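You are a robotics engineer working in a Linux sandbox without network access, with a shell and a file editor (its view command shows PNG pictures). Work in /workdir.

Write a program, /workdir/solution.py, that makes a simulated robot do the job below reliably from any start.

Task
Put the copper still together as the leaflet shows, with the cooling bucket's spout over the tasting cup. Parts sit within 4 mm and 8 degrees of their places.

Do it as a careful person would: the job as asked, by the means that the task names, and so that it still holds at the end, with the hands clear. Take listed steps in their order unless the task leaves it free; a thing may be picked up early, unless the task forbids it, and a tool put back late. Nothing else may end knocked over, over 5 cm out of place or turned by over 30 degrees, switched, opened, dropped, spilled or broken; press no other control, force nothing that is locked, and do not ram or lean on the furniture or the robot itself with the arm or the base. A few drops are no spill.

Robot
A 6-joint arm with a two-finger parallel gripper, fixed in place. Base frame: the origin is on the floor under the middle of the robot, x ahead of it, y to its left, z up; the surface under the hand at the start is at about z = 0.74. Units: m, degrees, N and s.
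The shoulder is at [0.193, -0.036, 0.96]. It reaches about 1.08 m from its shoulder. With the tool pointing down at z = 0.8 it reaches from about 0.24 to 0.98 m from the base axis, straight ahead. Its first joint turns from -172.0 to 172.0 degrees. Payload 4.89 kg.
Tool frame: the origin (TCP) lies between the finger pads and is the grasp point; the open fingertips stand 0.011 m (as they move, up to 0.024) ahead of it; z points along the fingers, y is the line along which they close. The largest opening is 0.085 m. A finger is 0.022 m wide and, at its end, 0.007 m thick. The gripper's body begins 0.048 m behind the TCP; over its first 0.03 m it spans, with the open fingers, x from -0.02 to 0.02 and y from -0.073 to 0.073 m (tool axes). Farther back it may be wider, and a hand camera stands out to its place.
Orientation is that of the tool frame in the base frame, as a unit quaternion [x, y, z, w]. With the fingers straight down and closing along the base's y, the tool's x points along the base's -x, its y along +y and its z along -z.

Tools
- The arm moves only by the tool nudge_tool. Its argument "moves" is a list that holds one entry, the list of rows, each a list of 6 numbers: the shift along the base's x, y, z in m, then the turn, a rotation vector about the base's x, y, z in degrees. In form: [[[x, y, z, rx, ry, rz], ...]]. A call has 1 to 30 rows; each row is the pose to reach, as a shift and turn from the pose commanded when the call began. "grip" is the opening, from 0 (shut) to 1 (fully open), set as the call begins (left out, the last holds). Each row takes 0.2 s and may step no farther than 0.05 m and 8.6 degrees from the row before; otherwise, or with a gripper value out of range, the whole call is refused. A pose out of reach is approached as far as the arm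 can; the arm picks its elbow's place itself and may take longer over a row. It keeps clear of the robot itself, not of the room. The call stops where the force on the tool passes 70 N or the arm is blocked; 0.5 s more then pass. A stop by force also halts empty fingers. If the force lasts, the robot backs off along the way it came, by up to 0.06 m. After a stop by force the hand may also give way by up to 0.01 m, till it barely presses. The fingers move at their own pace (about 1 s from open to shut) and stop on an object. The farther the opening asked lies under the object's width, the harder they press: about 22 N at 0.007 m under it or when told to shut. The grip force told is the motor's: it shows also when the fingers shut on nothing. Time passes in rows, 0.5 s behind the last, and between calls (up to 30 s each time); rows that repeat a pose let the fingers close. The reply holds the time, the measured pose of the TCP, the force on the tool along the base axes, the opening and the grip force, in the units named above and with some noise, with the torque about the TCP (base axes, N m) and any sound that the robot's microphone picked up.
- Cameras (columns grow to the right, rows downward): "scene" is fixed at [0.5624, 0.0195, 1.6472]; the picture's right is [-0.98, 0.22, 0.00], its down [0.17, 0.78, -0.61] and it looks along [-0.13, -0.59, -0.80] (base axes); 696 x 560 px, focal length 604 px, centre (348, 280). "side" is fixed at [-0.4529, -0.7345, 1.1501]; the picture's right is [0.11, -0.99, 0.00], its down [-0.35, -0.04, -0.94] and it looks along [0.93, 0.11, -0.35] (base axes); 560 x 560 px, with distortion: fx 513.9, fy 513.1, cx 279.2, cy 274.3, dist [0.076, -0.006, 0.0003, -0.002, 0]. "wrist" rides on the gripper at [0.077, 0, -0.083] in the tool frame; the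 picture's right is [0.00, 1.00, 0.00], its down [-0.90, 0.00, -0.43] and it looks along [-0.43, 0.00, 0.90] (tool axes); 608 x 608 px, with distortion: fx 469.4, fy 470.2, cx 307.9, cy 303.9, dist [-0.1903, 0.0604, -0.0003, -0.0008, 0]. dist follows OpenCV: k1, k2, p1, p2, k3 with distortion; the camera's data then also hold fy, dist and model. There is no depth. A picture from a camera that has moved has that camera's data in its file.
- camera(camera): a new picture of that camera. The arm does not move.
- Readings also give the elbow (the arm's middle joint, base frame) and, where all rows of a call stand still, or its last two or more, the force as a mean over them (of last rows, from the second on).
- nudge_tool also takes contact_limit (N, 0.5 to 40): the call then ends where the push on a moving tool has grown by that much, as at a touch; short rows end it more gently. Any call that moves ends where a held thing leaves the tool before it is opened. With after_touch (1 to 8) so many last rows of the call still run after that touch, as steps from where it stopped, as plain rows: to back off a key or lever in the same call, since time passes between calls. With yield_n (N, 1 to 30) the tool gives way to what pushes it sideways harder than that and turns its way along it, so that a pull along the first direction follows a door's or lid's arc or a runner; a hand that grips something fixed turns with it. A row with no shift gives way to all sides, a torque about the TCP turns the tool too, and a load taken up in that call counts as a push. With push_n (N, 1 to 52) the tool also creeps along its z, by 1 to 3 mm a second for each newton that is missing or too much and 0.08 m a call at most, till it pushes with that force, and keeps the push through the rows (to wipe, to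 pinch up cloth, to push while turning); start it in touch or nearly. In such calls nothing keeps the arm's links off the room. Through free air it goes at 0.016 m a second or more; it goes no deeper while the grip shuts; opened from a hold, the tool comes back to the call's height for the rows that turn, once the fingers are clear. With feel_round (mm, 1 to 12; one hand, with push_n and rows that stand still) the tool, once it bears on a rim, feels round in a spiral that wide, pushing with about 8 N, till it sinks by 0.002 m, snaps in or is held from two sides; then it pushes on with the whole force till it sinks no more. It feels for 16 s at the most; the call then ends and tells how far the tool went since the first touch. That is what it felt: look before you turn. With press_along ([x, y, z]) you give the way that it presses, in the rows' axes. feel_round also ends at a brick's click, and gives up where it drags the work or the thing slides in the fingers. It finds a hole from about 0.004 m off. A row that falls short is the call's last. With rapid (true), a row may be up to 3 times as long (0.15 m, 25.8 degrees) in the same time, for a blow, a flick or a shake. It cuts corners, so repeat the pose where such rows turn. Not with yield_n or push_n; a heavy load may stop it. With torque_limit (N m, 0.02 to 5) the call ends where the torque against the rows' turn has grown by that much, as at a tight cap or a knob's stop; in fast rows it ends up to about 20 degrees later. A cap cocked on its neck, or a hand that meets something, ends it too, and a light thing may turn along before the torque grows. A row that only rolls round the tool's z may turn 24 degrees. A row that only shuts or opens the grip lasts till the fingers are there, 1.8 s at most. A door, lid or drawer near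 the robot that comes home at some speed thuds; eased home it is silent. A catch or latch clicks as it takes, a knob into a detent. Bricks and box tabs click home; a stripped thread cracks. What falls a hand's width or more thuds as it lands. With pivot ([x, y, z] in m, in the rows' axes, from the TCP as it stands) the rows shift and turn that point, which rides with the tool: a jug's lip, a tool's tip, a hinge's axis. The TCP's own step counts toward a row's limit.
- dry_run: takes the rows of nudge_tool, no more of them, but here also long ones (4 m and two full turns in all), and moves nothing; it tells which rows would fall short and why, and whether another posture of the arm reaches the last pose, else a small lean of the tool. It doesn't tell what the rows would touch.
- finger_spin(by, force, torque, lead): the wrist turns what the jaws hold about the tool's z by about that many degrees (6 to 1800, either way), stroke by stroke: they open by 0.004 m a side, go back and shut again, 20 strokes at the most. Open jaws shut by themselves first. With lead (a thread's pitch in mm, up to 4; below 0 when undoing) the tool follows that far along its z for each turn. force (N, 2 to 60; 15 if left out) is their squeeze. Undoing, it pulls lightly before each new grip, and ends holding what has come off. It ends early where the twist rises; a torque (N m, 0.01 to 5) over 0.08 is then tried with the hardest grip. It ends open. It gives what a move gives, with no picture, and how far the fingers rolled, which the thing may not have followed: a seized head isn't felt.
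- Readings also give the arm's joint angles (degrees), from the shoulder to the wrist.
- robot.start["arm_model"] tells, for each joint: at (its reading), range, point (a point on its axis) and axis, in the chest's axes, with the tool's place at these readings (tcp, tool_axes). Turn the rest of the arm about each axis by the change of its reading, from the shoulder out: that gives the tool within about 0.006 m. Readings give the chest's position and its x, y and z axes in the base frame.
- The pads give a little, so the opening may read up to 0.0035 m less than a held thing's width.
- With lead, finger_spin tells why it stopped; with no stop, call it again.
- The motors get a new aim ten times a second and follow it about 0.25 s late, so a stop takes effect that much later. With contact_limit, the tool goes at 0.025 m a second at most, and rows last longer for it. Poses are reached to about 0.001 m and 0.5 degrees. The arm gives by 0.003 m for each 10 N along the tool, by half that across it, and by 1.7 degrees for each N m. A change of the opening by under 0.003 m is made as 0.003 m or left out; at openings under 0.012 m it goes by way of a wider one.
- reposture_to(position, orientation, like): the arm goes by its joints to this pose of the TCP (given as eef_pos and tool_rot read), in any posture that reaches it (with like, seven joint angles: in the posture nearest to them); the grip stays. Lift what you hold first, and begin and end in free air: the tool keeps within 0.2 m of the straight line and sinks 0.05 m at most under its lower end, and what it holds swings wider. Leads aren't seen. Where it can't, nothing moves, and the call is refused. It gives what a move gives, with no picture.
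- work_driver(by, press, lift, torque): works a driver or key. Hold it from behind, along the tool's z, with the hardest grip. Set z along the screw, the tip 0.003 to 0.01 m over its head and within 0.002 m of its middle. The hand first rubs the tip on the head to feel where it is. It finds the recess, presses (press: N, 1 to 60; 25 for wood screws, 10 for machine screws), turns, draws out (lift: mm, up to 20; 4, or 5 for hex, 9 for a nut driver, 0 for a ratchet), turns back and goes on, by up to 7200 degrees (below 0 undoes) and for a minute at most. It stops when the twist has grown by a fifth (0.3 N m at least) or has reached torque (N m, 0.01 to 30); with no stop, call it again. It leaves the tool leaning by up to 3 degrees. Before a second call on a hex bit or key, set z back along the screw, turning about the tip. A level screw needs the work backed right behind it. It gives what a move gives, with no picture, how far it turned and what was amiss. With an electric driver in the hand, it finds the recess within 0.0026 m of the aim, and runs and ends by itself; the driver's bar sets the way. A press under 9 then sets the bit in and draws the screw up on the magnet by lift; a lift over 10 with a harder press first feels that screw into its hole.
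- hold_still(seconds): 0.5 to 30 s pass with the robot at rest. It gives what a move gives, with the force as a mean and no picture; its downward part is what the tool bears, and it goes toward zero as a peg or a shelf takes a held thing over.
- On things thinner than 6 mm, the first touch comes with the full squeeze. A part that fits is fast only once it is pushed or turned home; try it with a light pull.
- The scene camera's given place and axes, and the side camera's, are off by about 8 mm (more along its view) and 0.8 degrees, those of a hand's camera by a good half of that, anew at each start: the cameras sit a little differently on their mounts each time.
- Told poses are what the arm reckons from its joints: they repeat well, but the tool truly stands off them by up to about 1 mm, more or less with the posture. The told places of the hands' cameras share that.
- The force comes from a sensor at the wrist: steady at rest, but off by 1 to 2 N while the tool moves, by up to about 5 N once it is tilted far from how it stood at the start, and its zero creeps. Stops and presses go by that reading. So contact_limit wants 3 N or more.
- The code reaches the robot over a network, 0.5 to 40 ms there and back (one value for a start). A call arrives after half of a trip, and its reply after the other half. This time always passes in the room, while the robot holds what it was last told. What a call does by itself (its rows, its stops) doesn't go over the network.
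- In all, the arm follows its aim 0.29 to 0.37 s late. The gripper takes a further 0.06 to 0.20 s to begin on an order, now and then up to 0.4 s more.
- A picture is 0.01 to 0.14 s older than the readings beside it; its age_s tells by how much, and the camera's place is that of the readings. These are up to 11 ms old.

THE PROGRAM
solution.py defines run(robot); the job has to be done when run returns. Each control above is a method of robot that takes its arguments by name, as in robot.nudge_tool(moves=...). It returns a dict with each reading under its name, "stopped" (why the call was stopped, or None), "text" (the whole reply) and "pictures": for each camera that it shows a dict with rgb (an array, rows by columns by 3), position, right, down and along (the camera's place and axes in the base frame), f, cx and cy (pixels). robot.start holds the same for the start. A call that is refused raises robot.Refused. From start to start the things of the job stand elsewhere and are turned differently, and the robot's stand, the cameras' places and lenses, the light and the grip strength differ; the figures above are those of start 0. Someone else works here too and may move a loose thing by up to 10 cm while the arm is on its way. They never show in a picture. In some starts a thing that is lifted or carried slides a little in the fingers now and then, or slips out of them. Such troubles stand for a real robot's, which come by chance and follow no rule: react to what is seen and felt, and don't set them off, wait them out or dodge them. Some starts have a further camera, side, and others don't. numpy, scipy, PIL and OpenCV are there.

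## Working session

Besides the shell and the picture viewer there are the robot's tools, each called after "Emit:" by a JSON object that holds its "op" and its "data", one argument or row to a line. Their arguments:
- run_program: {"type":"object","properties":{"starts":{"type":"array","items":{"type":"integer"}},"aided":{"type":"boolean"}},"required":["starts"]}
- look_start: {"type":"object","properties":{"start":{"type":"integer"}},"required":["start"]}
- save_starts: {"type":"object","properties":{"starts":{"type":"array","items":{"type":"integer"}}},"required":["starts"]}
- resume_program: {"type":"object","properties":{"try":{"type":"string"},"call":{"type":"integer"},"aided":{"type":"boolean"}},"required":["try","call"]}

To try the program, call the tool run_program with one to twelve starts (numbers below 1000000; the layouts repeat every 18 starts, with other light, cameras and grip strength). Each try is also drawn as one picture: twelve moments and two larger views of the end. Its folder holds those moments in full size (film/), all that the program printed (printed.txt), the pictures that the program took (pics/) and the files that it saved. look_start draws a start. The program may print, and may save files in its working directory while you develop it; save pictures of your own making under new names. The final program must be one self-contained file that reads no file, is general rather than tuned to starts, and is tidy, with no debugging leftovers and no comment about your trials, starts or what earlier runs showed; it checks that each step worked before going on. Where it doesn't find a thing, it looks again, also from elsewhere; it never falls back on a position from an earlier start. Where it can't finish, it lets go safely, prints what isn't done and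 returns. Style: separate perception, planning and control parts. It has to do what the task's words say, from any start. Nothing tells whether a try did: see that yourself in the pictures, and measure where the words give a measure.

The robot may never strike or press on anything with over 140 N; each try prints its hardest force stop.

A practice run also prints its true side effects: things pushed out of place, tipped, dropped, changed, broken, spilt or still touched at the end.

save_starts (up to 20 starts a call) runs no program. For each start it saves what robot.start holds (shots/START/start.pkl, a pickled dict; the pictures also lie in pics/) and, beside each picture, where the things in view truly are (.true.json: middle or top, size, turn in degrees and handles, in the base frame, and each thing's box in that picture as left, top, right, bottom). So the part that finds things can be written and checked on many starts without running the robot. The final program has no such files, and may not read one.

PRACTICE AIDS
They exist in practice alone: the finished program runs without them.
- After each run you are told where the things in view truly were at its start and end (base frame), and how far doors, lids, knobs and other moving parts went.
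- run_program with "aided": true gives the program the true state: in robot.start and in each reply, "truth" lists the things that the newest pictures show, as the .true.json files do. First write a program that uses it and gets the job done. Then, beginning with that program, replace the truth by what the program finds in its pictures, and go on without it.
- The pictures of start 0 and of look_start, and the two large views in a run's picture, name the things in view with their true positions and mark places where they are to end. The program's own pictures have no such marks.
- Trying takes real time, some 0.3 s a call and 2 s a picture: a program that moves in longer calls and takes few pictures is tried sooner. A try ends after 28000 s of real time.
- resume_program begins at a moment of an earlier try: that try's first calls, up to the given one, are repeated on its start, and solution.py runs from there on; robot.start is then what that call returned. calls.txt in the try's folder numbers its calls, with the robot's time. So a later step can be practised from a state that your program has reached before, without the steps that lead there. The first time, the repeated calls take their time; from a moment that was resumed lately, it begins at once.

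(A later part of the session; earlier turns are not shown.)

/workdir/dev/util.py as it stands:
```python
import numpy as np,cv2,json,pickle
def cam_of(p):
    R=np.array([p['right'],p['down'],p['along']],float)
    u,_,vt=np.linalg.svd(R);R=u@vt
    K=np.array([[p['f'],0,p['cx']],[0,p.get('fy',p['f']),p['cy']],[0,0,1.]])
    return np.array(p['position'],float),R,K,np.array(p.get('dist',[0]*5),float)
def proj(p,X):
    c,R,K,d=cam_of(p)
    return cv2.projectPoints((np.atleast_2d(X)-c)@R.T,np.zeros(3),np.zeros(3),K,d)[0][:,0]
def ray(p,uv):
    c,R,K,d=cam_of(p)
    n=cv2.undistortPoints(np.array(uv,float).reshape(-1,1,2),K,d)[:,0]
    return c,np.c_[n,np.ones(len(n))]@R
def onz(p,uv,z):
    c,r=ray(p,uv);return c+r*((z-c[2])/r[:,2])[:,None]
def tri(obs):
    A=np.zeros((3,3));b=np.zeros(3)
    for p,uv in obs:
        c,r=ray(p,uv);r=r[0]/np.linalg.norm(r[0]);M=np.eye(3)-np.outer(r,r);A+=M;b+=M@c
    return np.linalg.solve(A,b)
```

View /workdir/dev/c_a.png

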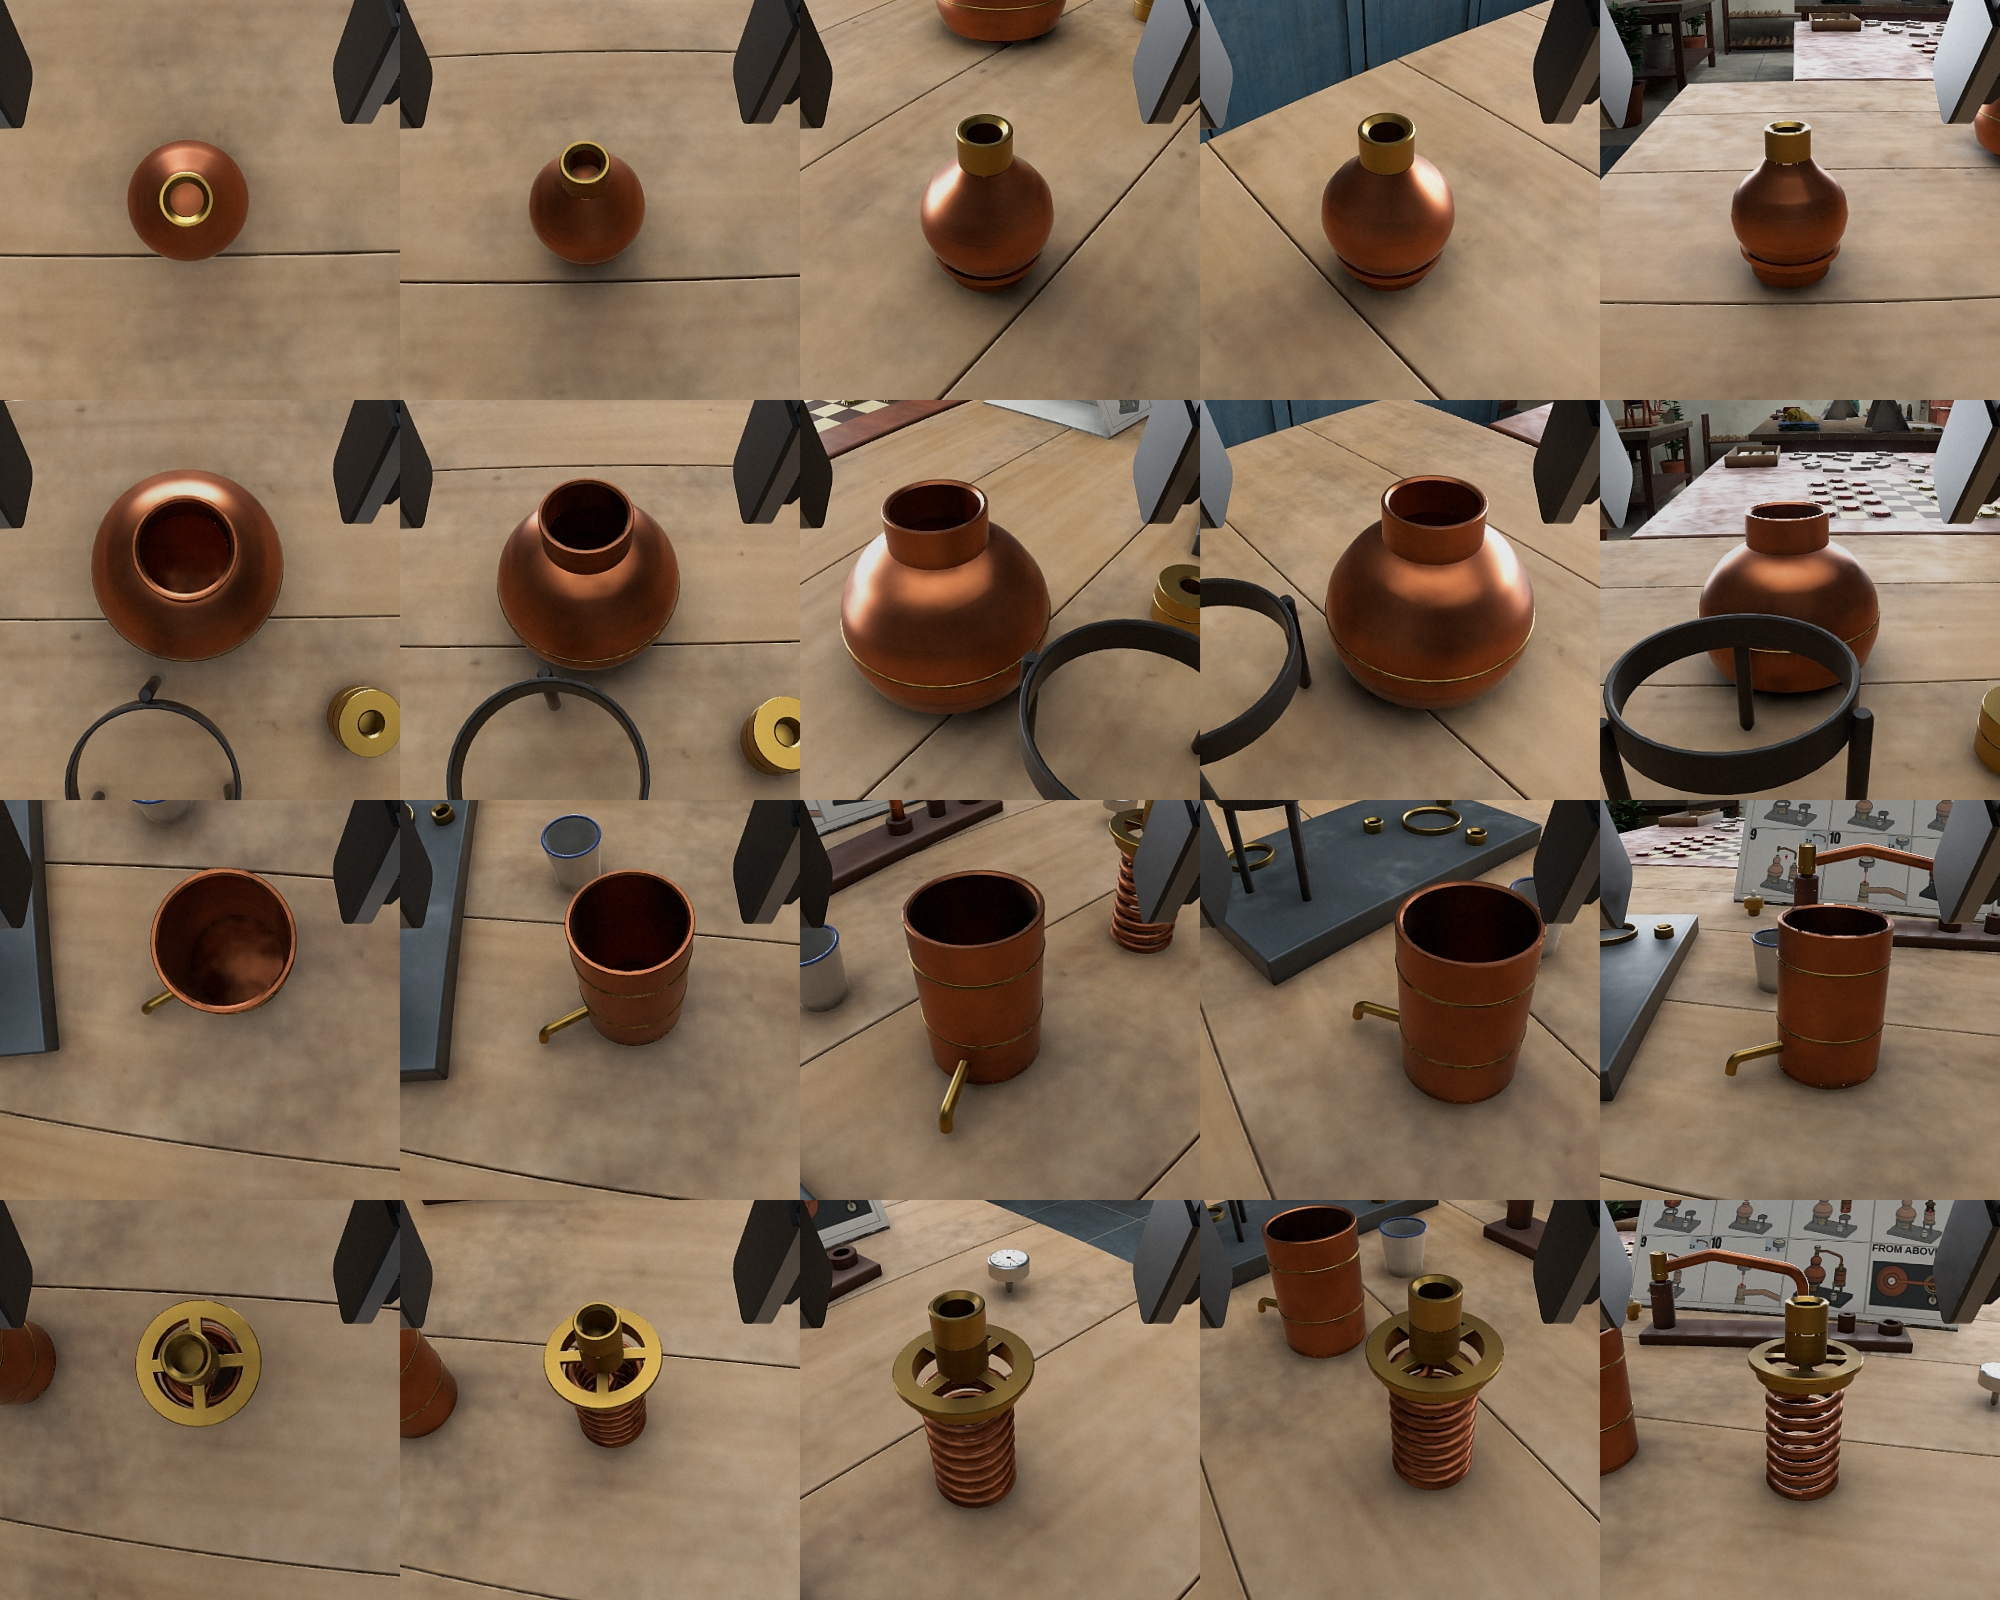

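View /workdir/dev/c_b.png

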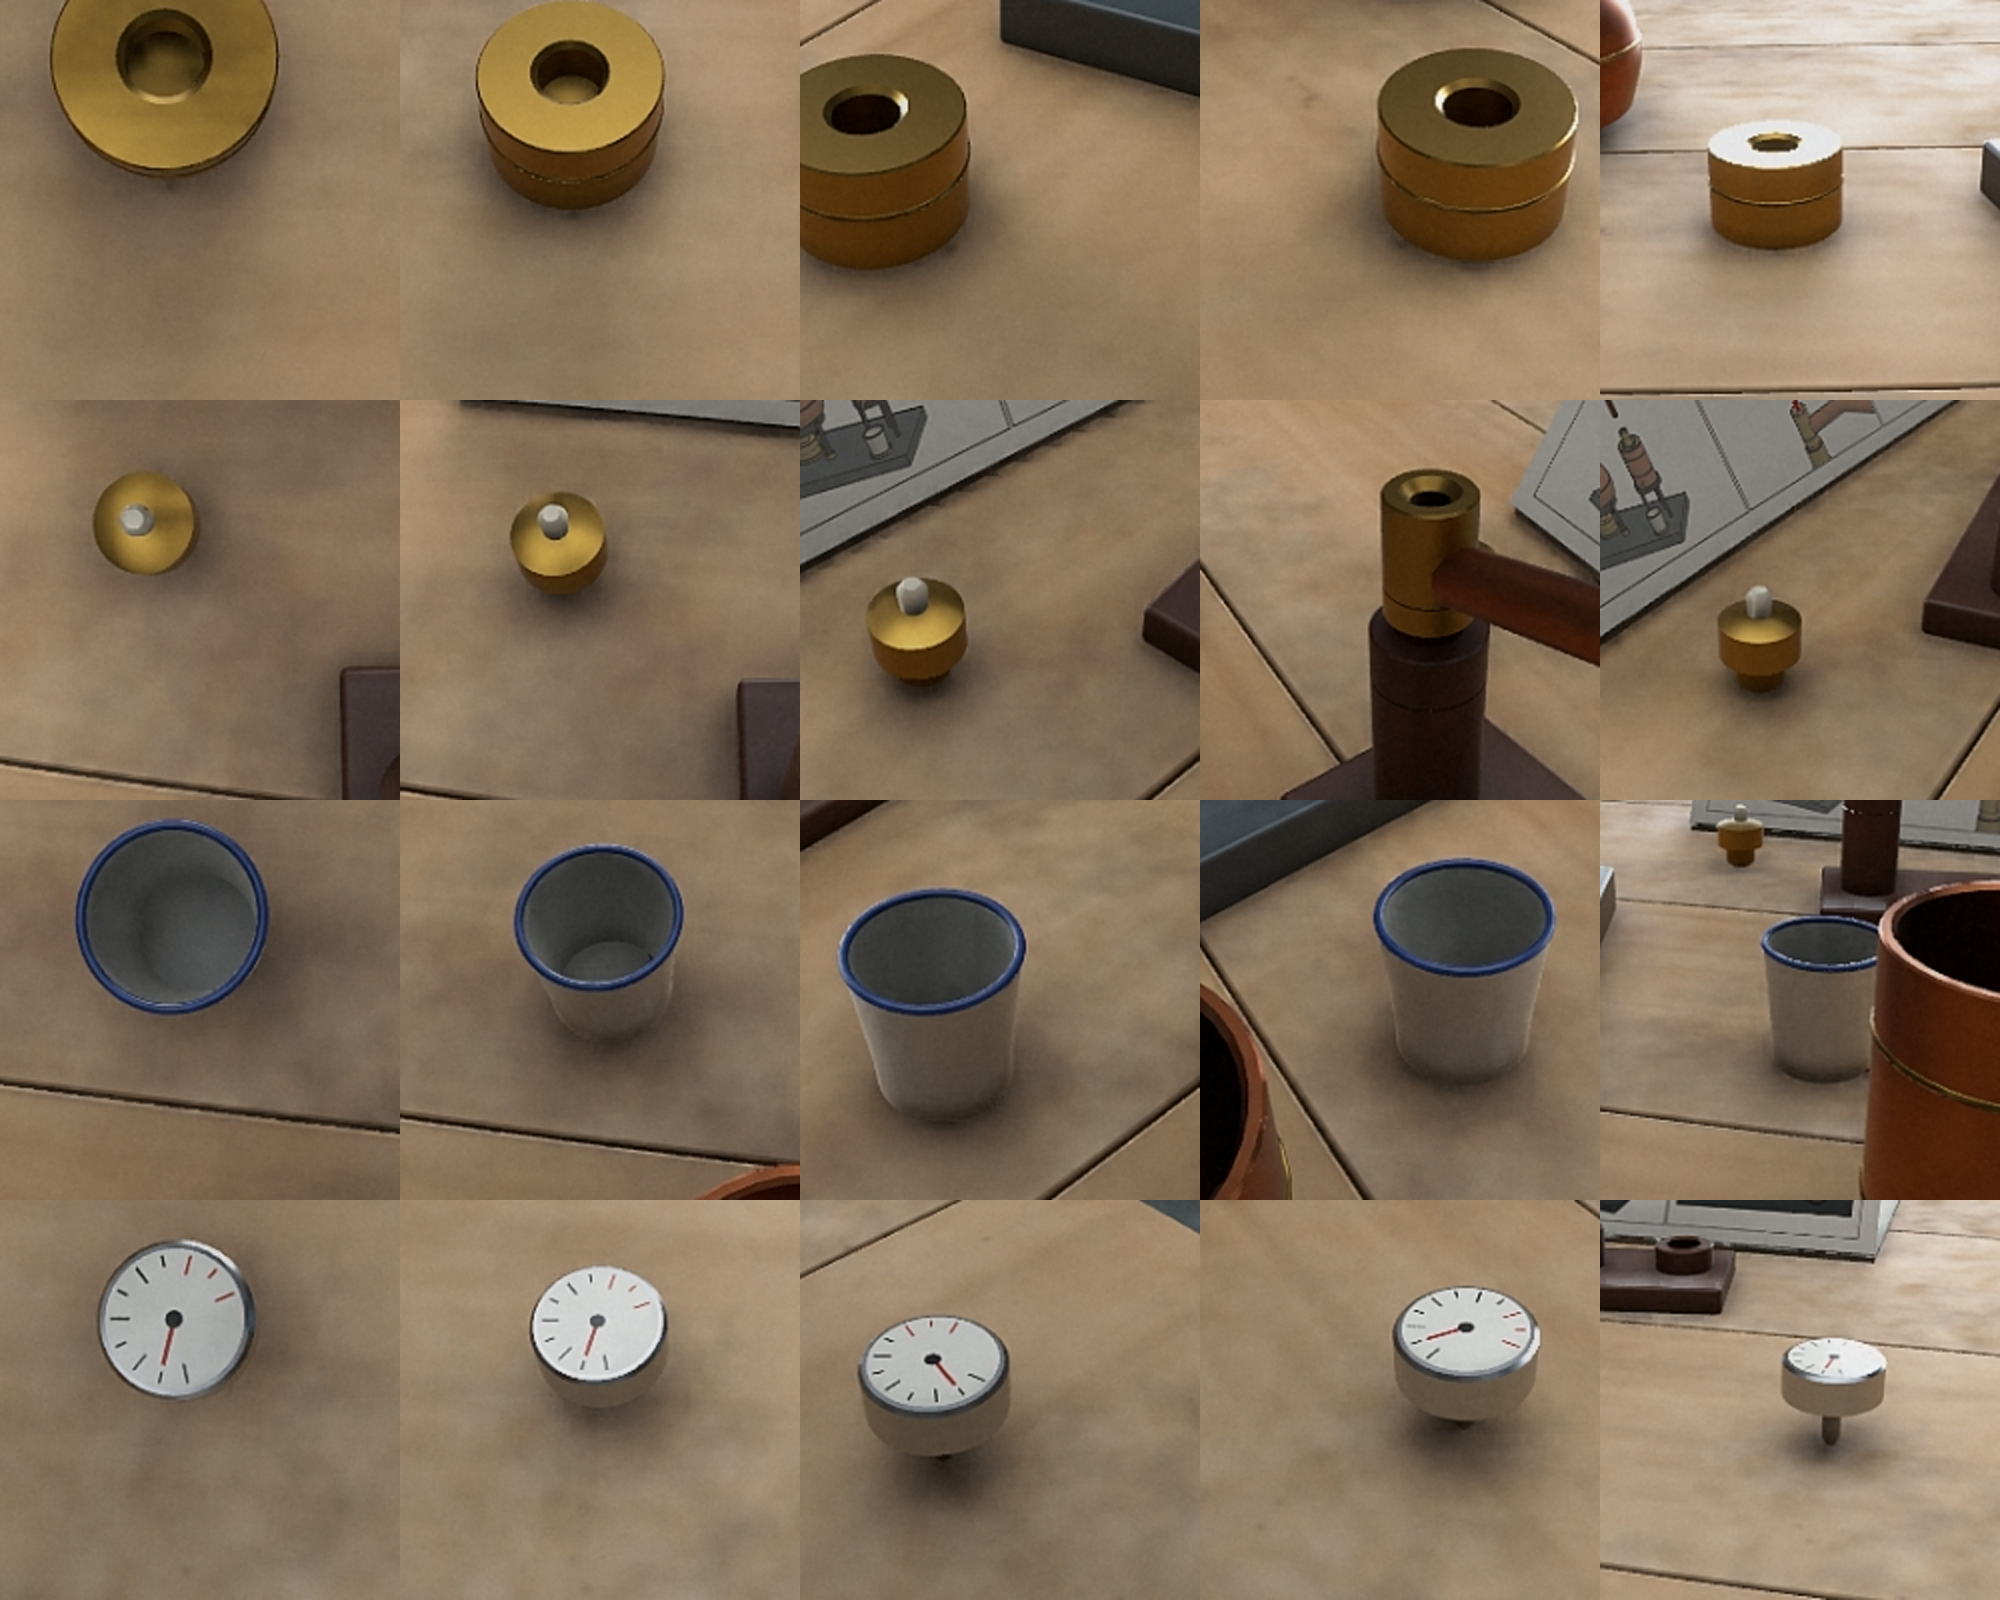

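```bash
cd /workdir
cat > dev/sh3.py <<'E'
import pickle,cv2,numpy as np,sys
I=pickle.load(open('dev/close5.pkl','rb'))
def crop(n,s=500): 
    im=I[n]['rgb'][::-1,::-1,::-1];o=(608-s)//2
    return cv2.resize(im[o:o+s,o:o+s],(450,450),interpolation=cv2.INTER_AREA)
rows=[['still base_0','still base_3','still base_8','still base_11'],['iron trivet_0','iron trivet_1','swan neck pipe_0','swan neck pipe_4']]
cv2.imwrite('dev/c_a.png',np.vstack([np.hstack([crop(n) for n in r]) for r in rows]))
g=[cv2.resize(I[f'grip{g}']['rgb'][:,:,::-1],(400,400),interpolation=cv2.INTER_AREA) for g in (1,0.45,0.25,0)]
import sys;sys.path.insert(0,'dev')
from util import *
h=[]
for y in (0,45,90,135):
    p=I[f'side{y}'];u,v=proj(p,[0.55,0,1.08])[0].astype(int);print(u,v)
    p=I[f'scene{y}'];u,v=proj(p,[0.55,0,1.08])[0].astype(int);print(u,v)
    im=cv2.copyMakeBorder(p['rgb'][:,:,::-1],300,300,300,300,0)
    h.append(cv2.resize(im[v+300-140:v+300+140,u+300-140:u+300+140],(400,400)))
cv2.imwrite('dev/c_b.png',np.vstack([np.hstack(g),np.hstack(h)]))
E
python dev/sh3.py
```

```text
197 137
217 155
197 137
217 155
197 137
217 155
197 137
217 155
```

View /workdir/dev/c_a.png

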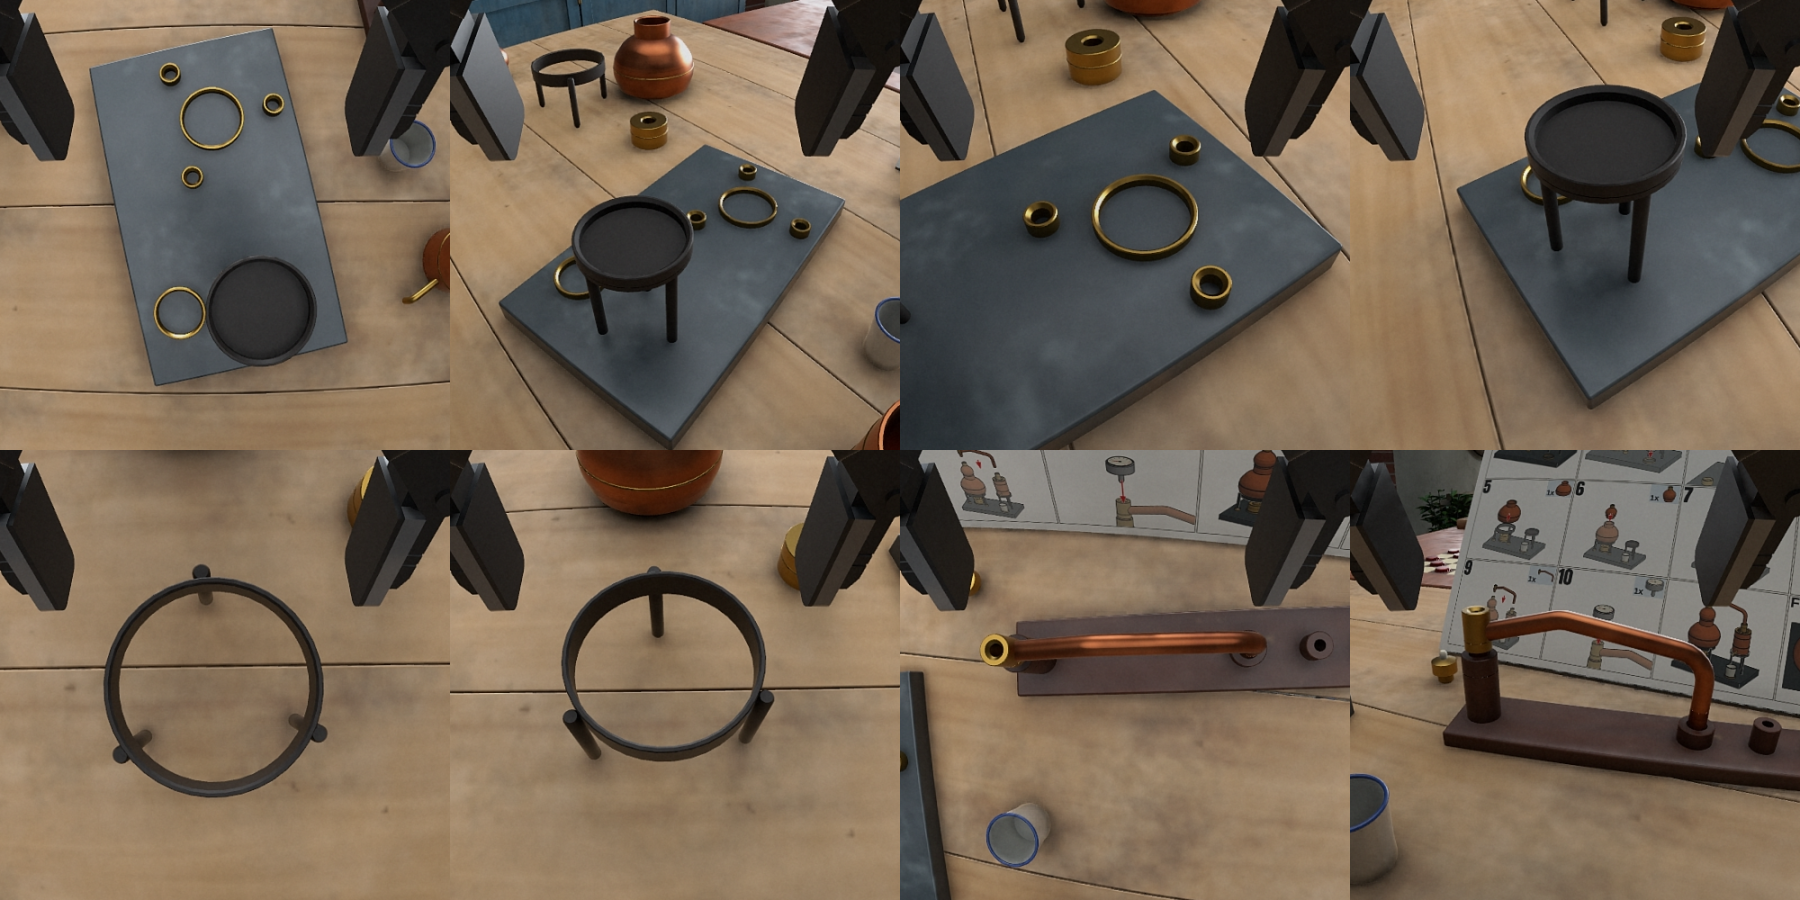

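View /workdir/dev/c_b.png

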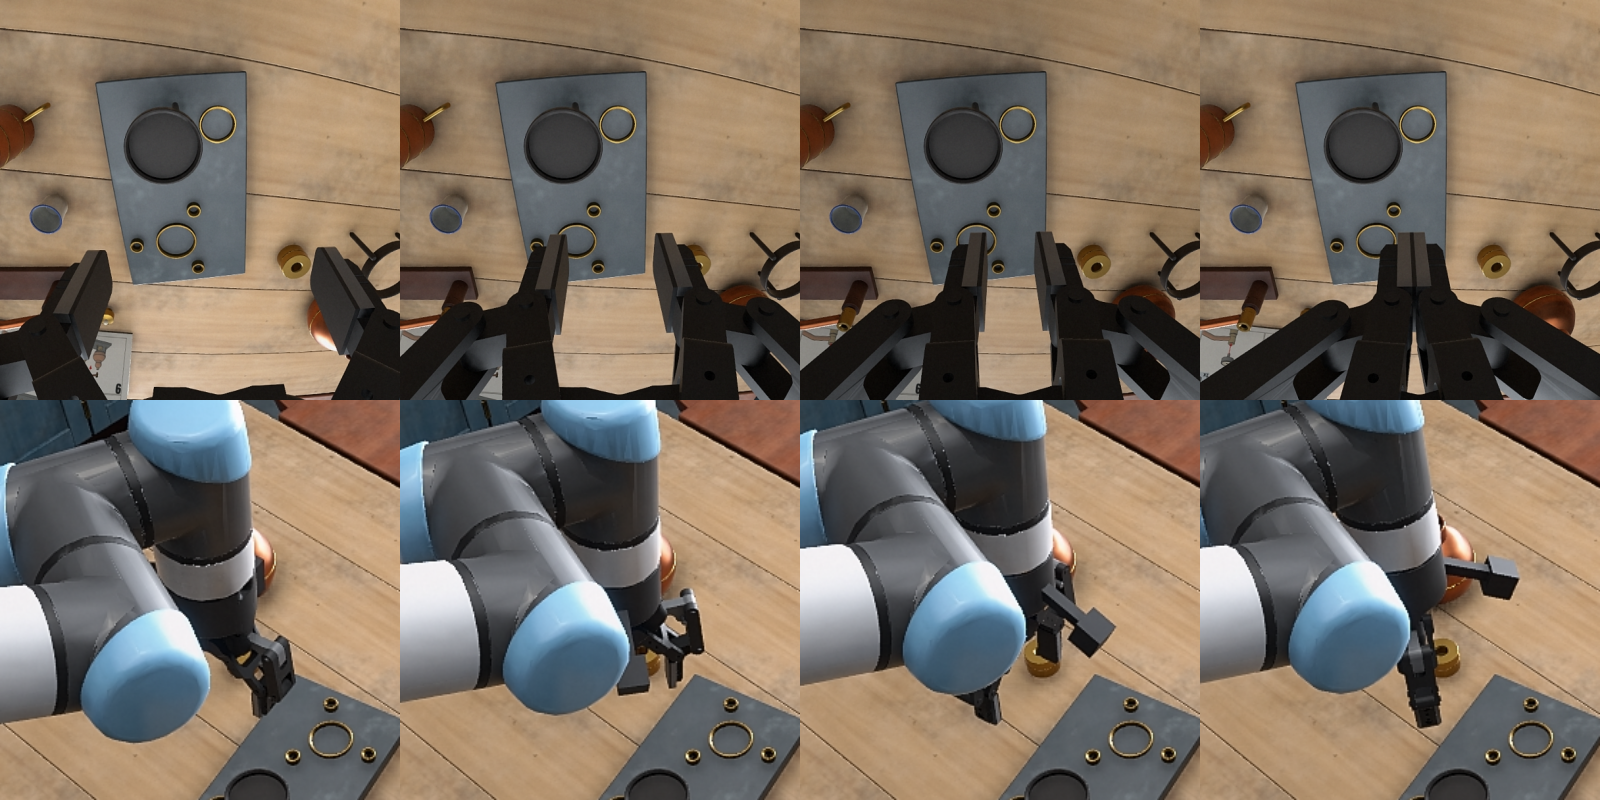

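```bash
cd /workdir; mkdir -p src; cat > src/a_head.py <<'E'
"""Assemble the copper still as its leaflet shows.

The file has five parts: geometry, the shapes of the kit, perception, planning and control.
Shapes are written in millimetres; everything else is in metres, degrees and newtons.
"""
import cv2
import numpy as np
from scipy import ndimage
from scipy.spatial.transform import Rotation

MM = 0.001
UP = np.array([0.0, 0.0, 1.0])


# ======================================================================================
# Geometry
# ======================================================================================

def pose(position=(0, 0, 0), yaw=0.0, pitch=0.0, roll=0.0):
    """A 4x4 pose: turned about x, then y, then z, then shifted."""
    matrix = np.eye(4)
    matrix[:3, :3] = Rotation.from_euler("xyz", [roll, pitch, yaw], degrees=True).as_matrix()
    matrix[:3, 3] = position
    return matrix


def inverse(matrix):
    result = np.eye(4)
    result[:3, :3] = matrix[:3, :3].T
    result[:3, 3] = -matrix[:3, :3].T @ matrix[:3, 3]
    return result


def apply(matrix, points):
    return np.asarray(points, float) @ matrix[:3, :3].T + matrix[:3, 3]


def shifted(matrix, shift):
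    result = matrix.copy()
    result[:3, 3] += shift
    return result


def twisted(matrix, twist, pivot):
    """The pose after a shift twist[:3] and a turn twist[3:] (radians) about a pivot."""
    turn = Rotation.from_rotvec(twist[3:]).as_matrix()
    result = np.eye(4)
    result[:3, :3] = turn @ matrix[:3, :3]
    result[:3, 3] = turn @ (matrix[:3, 3] - pivot) + pivot + twist[:3]
    return result


def unit(vectors):
    vectors = np.asarray(vectors, float)
    return vectors / np.maximum(np.linalg.norm(vectors, axis=-1, keepdims=True), 1e-12)


def wrap(angle, period=360.0):
    return (angle + period / 2) % period - period / 2


def heading(vector):
    return float(np.degrees(np.arctan2(vector[1], vector[0])))


def direction(angle):
    return np.array([np.cos(np.radians(angle)), np.sin(np.radians(angle)), 0.0])


def yaw_of(matrix):
    return heading(matrix[:3, 0])


def angle_between(first, second):
    return float(np.degrees(np.arccos(np.clip(unit(first) @ unit(second), -1, 1))))


def tilt_of(matrix):
    return angle_between(matrix[:3, 2], UP)


def turn_between(first, second):
    """The shortest rotation vector (radians) that takes one direction to another."""
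    return unit(np.cross(first, second)) * np.radians(angle_between(first, second))


def perpendiculars(axis):
    first = unit(np.cross([0.0, 1.0, 0.0] if abs(axis[1]) < 0.9 else [1.0, 0.0, 0.0], axis))
    return first, np.cross(axis, first)


E
cat > src/b_shape.py <<'E'
WOOD, COPPER, BRASS, IRON, SLATE, WHITE, BLUE, STEEL, WALNUT, HOLLOW = range(10)


class Shape:
    """A rigid body made of cone-shaped bands and boxes.

    It tells which of its edges face an eye, where rays hit it and how far points are from it.
    """

    SPACING = 2.0 * MM

    def __init__(self):
        self._bands, self._boxes, self._edges, self._flanks, self._skin = [], [], [], [], []

    def lathe(self, material, profile, at=(0, 0, 0), axis=UP, rims=True):
        """Add a body of revolution.

        The profile lists (radius, height) with the solid on its left; a third entry changes the
        material from that point on.
        """
        origin, axis = np.array(at, float) * MM, unit(axis)
        first, second = perpendiculars(axis)
        points = np.array([point[:2] for point in profile], float) * MM
        steps = np.diff(points, axis=0)
        normals = unit(np.c_[steps[:, 1], -steps[:, 0]])
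        materials = []
        for point in profile[:-1]:
            material = point[2] if len(point) > 2 else material
            materials.append(material)

        def spokes(radius, spacing):
            count = max(12, int(2 * np.pi * radius / spacing))
            angles = np.arange(count)[:, None] * 2 * np.pi / count
            return np.cos(angles) * first + np.sin(angles) * second

        for start, step, normal, stuff in zip(points, steps, normals, materials):
            self._bands.append([*origin, *axis, *start, *step, *normal, stuff])
            count = max(1, round(np.linalg.norm(step) / self.SPACING))
            for index, share in enumerate((np.arange(count) + 0.5) / count):
                radius, height = start + share * step
                if abs(normal[0]) > 0.05:
                    self._flanks.append([*(origin + height * axis), *axis, radius, *normal])
                if index % 2 == 0:
                    for out in spokes(radius, 2 * self.SPACING):
                        self._skin.append([*(origin + height * axis + radius * out),
                                           *(normal[0] * out + normal[1] * axis), stuff])
        closed = np.allclose(points[0], points[-1])
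        for index in range(0 if closed else 1, len(steps) if rims else 0):
            (radius, height), before, after = points[index], normals[index - 1], normals[index]
            sharp = before @ after < 0.8 or materials[index - 1] != materials[index]
            for out in spokes(radius, self.SPACING):
                self._edges.append([*(origin + height * axis + radius * out), *np.cross(axis, out),
                                    *(before[0] * out + before[1] * axis),
                                    *(after[0] * out + after[1] * axis), sharp])
        return self

    def tube(self, material, path, radius):
        for start, end in zip(np.array(path, float)[:-1], np.array(path, float)[1:]):
            length = np.linalg.norm(end - start)
            self.lathe(material, [(0, 0), (radius, 0), (radius, length), (0, length)],
                       start, end - start, rims=False)
        return self

    def box(self, material, low, high):
        low, high = np.array(low, float) * MM, np.array(high, float) * MM
        self._boxes.append([*low, *high, material])
        middle, half, axes = (low + high) / 2, (high - low) / 2, np.eye(3)

        def spread(k, spacing):
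            count = max(1, int(2 * half[k] / spacing))
            return ((np.arange(count) + 0.5) / count * 2 - 1) * half[k]

        for i, j, k in ((0, 1, 2), (1, 2, 0), (2, 0, 1)):
            for a in (-1, 1):
                face = middle + a * half[i] * axes[i]
                for b in (-1, 1):
                    for along in spread(k, 1.5 * self.SPACING):
                        self._edges.append([*(face + b * half[j] * axes[j] + along * axes[k]),
                                            *axes[k], *(a * axes[i]), *(b * axes[j]), True])
                for u in spread(j, 4 * self.SPACING):
                    for v in spread(k, 4 * self.SPACING):
                        self._skin.append([*(face + u * axes[j] + v * axes[k]), *(a * axes[i]),
                                           material])
        return self

    def done(self):
        self.bands = np.array(self._bands, float).reshape(-1, 13)
        self.boxes = np.array(self._boxes, float).reshape(-1, 7)
        self.edges = np.array(self._edges, float).reshape(-1, 13)
        self.flanks = np.array(self._flanks, float).reshape(-1, 9)
        self.skin = np.array(self._skin, float).reshape(-1, 7)
        self.cloud = np.vstack([self.skin[:, :3], self.edges[:, :3]])
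        self.middle = (self.cloud.min(axis=0) + self.cloud.max(axis=0)) / 2
        self.reach = np.linalg.norm(self.cloud - self.middle, axis=1).max() + 2 * MM
        return self

    def outline(self, eye):
        """Points, tangents and outward normals of the creases and contours that face the eye."""
        edges, flanks = self.edges, self.flanks
        to_eye = unit(eye - edges[:, :3])
        before = np.sum(to_eye * edges[:, 6:9], axis=1)
        after = np.sum(to_eye * edges[:, 9:12], axis=1)
        crease = (edges[:, 12] > 0) & (before > 0) & (after > 0)
        edges = edges[crease | (before * after < 0)]
        points, tangents = [edges[:, :3]], [edges[:, 3:6]]
        normals = [unit(edges[:, 6:9] + edges[:, 9:12])]

        centre, axis = flanks[:, :3], flanks[:, 3:6]
        radius, outward, upward = flanks[:, 6:7], flanks[:, 7:8], flanks[:, 8:9]
        height = np.sum((eye - centre) * axis, axis=1, keepdims=True)
        level = eye - centre - height * axis
        cosine = (radius - upward * height / outward) / (
            np.linalg.norm(level, axis=1, keepdims=True) + 1e-9)
        real = np.abs(cosine[:, 0]) < 1
        sine = np.sqrt(np.maximum(1 - cosine ** 2, 0))
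        for side in (-1, 1):
            out = cosine * unit(level) + side * sine * np.cross(axis, unit(level))
            points.append((centre + radius * out)[real])
            tangents.append((outward * axis - upward * out)[real])
            normals.append((outward * out + upward * axis)[real])
        return np.vstack(points), np.vstack(tangents), np.vstack(normals)

    def cast(self, eye, rays):
        """For unit rays from the eye: the distance to the first hit and the material there."""
        depth, stuff = np.full(len(rays), np.inf), np.full(len(rays), -1)
        to_middle = self.middle - eye
        near = np.flatnonzero(to_middle @ to_middle - (rays @ to_middle) ** 2 < self.reach ** 2)
        if not len(near):
            return depth, stuff
        hits = np.hstack([self._hit_bands(eye, rays[near]), self._hit_boxes(eye, rays[near])])
        depth[near] = hits.min(axis=1)
        stuff[near] = np.r_[self.bands[:, 12], self.boxes[:, 6]][hits.argmin(axis=1)]
        stuff[np.isinf(depth)] = -1
        return depth, stuff

    def _hit_bands(self, eye, rays):
        offset, axis = eye - self.bands[:, :3], self.bands[:, 3:6]
        radius, height, d_radius, d_height, outward, upward = self.bands[:, 6:12].T
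        eye_height, climb = np.sum(offset * axis, axis=1), rays @ axis.T
        a, b = 1 - climb ** 2, rays @ offset.T - eye_height * climb
        c = np.sum(offset ** 2, axis=1) - eye_height ** 2
        k = outward * radius + upward * (height - eye_height)
        qa = outward ** 2 * a - (upward * climb) ** 2
        qb = outward ** 2 * b + upward * climb * k
        root = np.sqrt(np.maximum(qb ** 2 - qa * (outward ** 2 * c - k ** 2), 0))
        best = np.full(a.shape, np.inf)
        for sign in (-1, 1):
            t = (sign * root - qb) / np.where(np.abs(qa) < 1e-12, 1e-12, qa)
            across = np.sqrt(np.maximum((a * t + 2 * b) * t + c, 0)) - radius
            along = eye_height + t * climb - height
            share = (across * d_radius + along * d_height) / (d_radius ** 2 + d_height ** 2)
            hit = ((t > 0) & (t < best) & (share >= 0) & (share <= 1)
                   & (np.abs(outward * across + upward * along) < 1e-6))
            best[hit] = t[hit]
        return best

    def _hit_boxes(self, eye, rays):
        rays = np.where(np.abs(rays) < 1e-9, 1e-9, rays)[:, None]
        first, second = (self.boxes[:, :3] - eye) / rays, (self.boxes[:, 3:6] - eye) / rays
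        enter, leave = np.minimum(first, second).max(axis=2), np.maximum(first, second).min(axis=2)
        return np.where((enter < leave) & (enter > 0), enter, np.inf)

    def distance(self, points):
        """The distance of each point from the surface."""
        offset = points[:, None] - self.bands[:, :3]
        along = np.sum(offset * self.bands[:, 3:6], axis=2)
        across = np.sqrt(np.maximum(np.sum(offset ** 2, axis=2) - along ** 2, 0)) - self.bands[:, 6]
        along = along - self.bands[:, 7]
        d_radius, d_height = self.bands[:, 8], self.bands[:, 9]
        share = (across * d_radius + along * d_height) / (d_radius ** 2 + d_height ** 2)
        share = np.clip(share, 0, 1)
        to_bands = np.hypot(across - share * d_radius, along - share * d_height)
        beyond = np.maximum(self.boxes[:, :3] - points[:, None], points[:, None] - self.boxes[:, 3:6])
        to_boxes = np.linalg.norm(np.maximum(beyond, 0), axis=2) + np.minimum(beyond.max(axis=2), 0)
        return np.hstack([to_bands, to_boxes]).min(axis=1)


E
python - <<'E'
import pickle,numpy as np,sys
sys.path.insert(0,'dev')
from util import *
from scipy.spatial.transform import Rotation as R
for i in range(0,18,2):
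    s=pickle.load(open(f'shots/{i}/start.pkl','rb'))
    c,Rc,K,d=cam_of(s['pictures']['wrist'])
    Rt=R.from_quat(s['tool_rot']).as_matrix()
    Rm=np.array(s['chest axes']).T@np.array(s['arm_model']['tool_axes']).T
    print(((c-s['eef_pos'])@Rt).round(4),(Rc@Rt)[2].round(4),(Rc@Rt)[0].round(4),(Rc@Rm)[2].round(4),(Rc@Rm)[0].round(4))
ims=[pickle.load(open(f'shots/{i}/start.pkl','rb'))['pictures']['wrist']['rgb'][300:,:,::-1] for i in range(18)]
cv2.imwrite('dev/c_a.png',cv2.resize(np.vstack([np.hstack(ims[i:i+3]) for i in range(0,12,3)]),None,fx=.7,fy=.7,interpolation=cv2.INTER_AREA))
E
```

```text
[ 0.0769  0.     -0.0834] [-4.298e-01  7.000e-04  9.029e-01] [ 1.2e-03  1.0e+00 -2.0e-04] [-4.292e-01  7.000e-04  9.032e-01] [ 4.e-04  1.e+00 -6.e-04]
[ 0.0768 -0.0003 -0.0835] [-4.293e-01  3.000e-04  9.032e-01] [ 7.e-04  1.e+00 -0.e+00] [-4.295e-01  4.000e-04  9.031e-01] [ 6.e-04  1.e+00 -2.e-04]
[ 0.0766 -0.0003 -0.0833] [-0.4295  0.001   0.9031] [ 6.e-04  1.e+00 -9.e-04] [-4.301e-01  6.000e-04  9.028e-01] [ 0.e+00  1.e+00 -7.e-04]
[ 0.0769  0.0003 -0.0834] [-0.4303  0.0015  0.9027] [-0.      1.     -0.0017] [-4.301e-01  9.000e-04  9.028e-01] [ 3.e-04  1.e+00 -8.e-04]
[ 0.0771 -0.0003 -0.0834] [-4.314e-01 -4.000e-04  9.022e-01] [-1.4e-03  1.0e+00 -3.0e-04] [-4.305e-01 -8.000e-04  9.026e-01] [-8.e-04  1.e+00  5.e-04]
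[ 0.0771 -0.0001 -0.0833] [-0.4319 -0.001   0.9019] [-1.1e-03  1.0e+00  6.0e-04] [-4.310e-01 -7.000e-04  9.024e-01] [-6.e-04  1.e+00  5.e-04]
[ 0.077   0.0001 -0.0837] [-4.287e-01  1.000e-04  9.034e-01] [-1.e-04  1.e+00 -2.e-04] [-4.288e-01 -2.000e-04  9.034e-01] [-9.e-04  1.e+00 -2.e-04]
[ 0.0766 -0.0001 -0.0834] [-4.305e-01 -5.000e-04  9.026e-01] [6.e-04 1.e+00 9.e-04] [-4.300e-01 -5.000e-04  9.028e-01] [7.e-04 1.e+00 9.e-04]
[ 0.0771  0.0003 -0.0835] [-4.308e-01 -7.000e-04  9.024e-01] [-7.e-04  1.e+00  4.e-04] [-4.309e-01 -1.000e-04  9.024e-01] [-5.e-04  1.e+00 -1.e-04]
```

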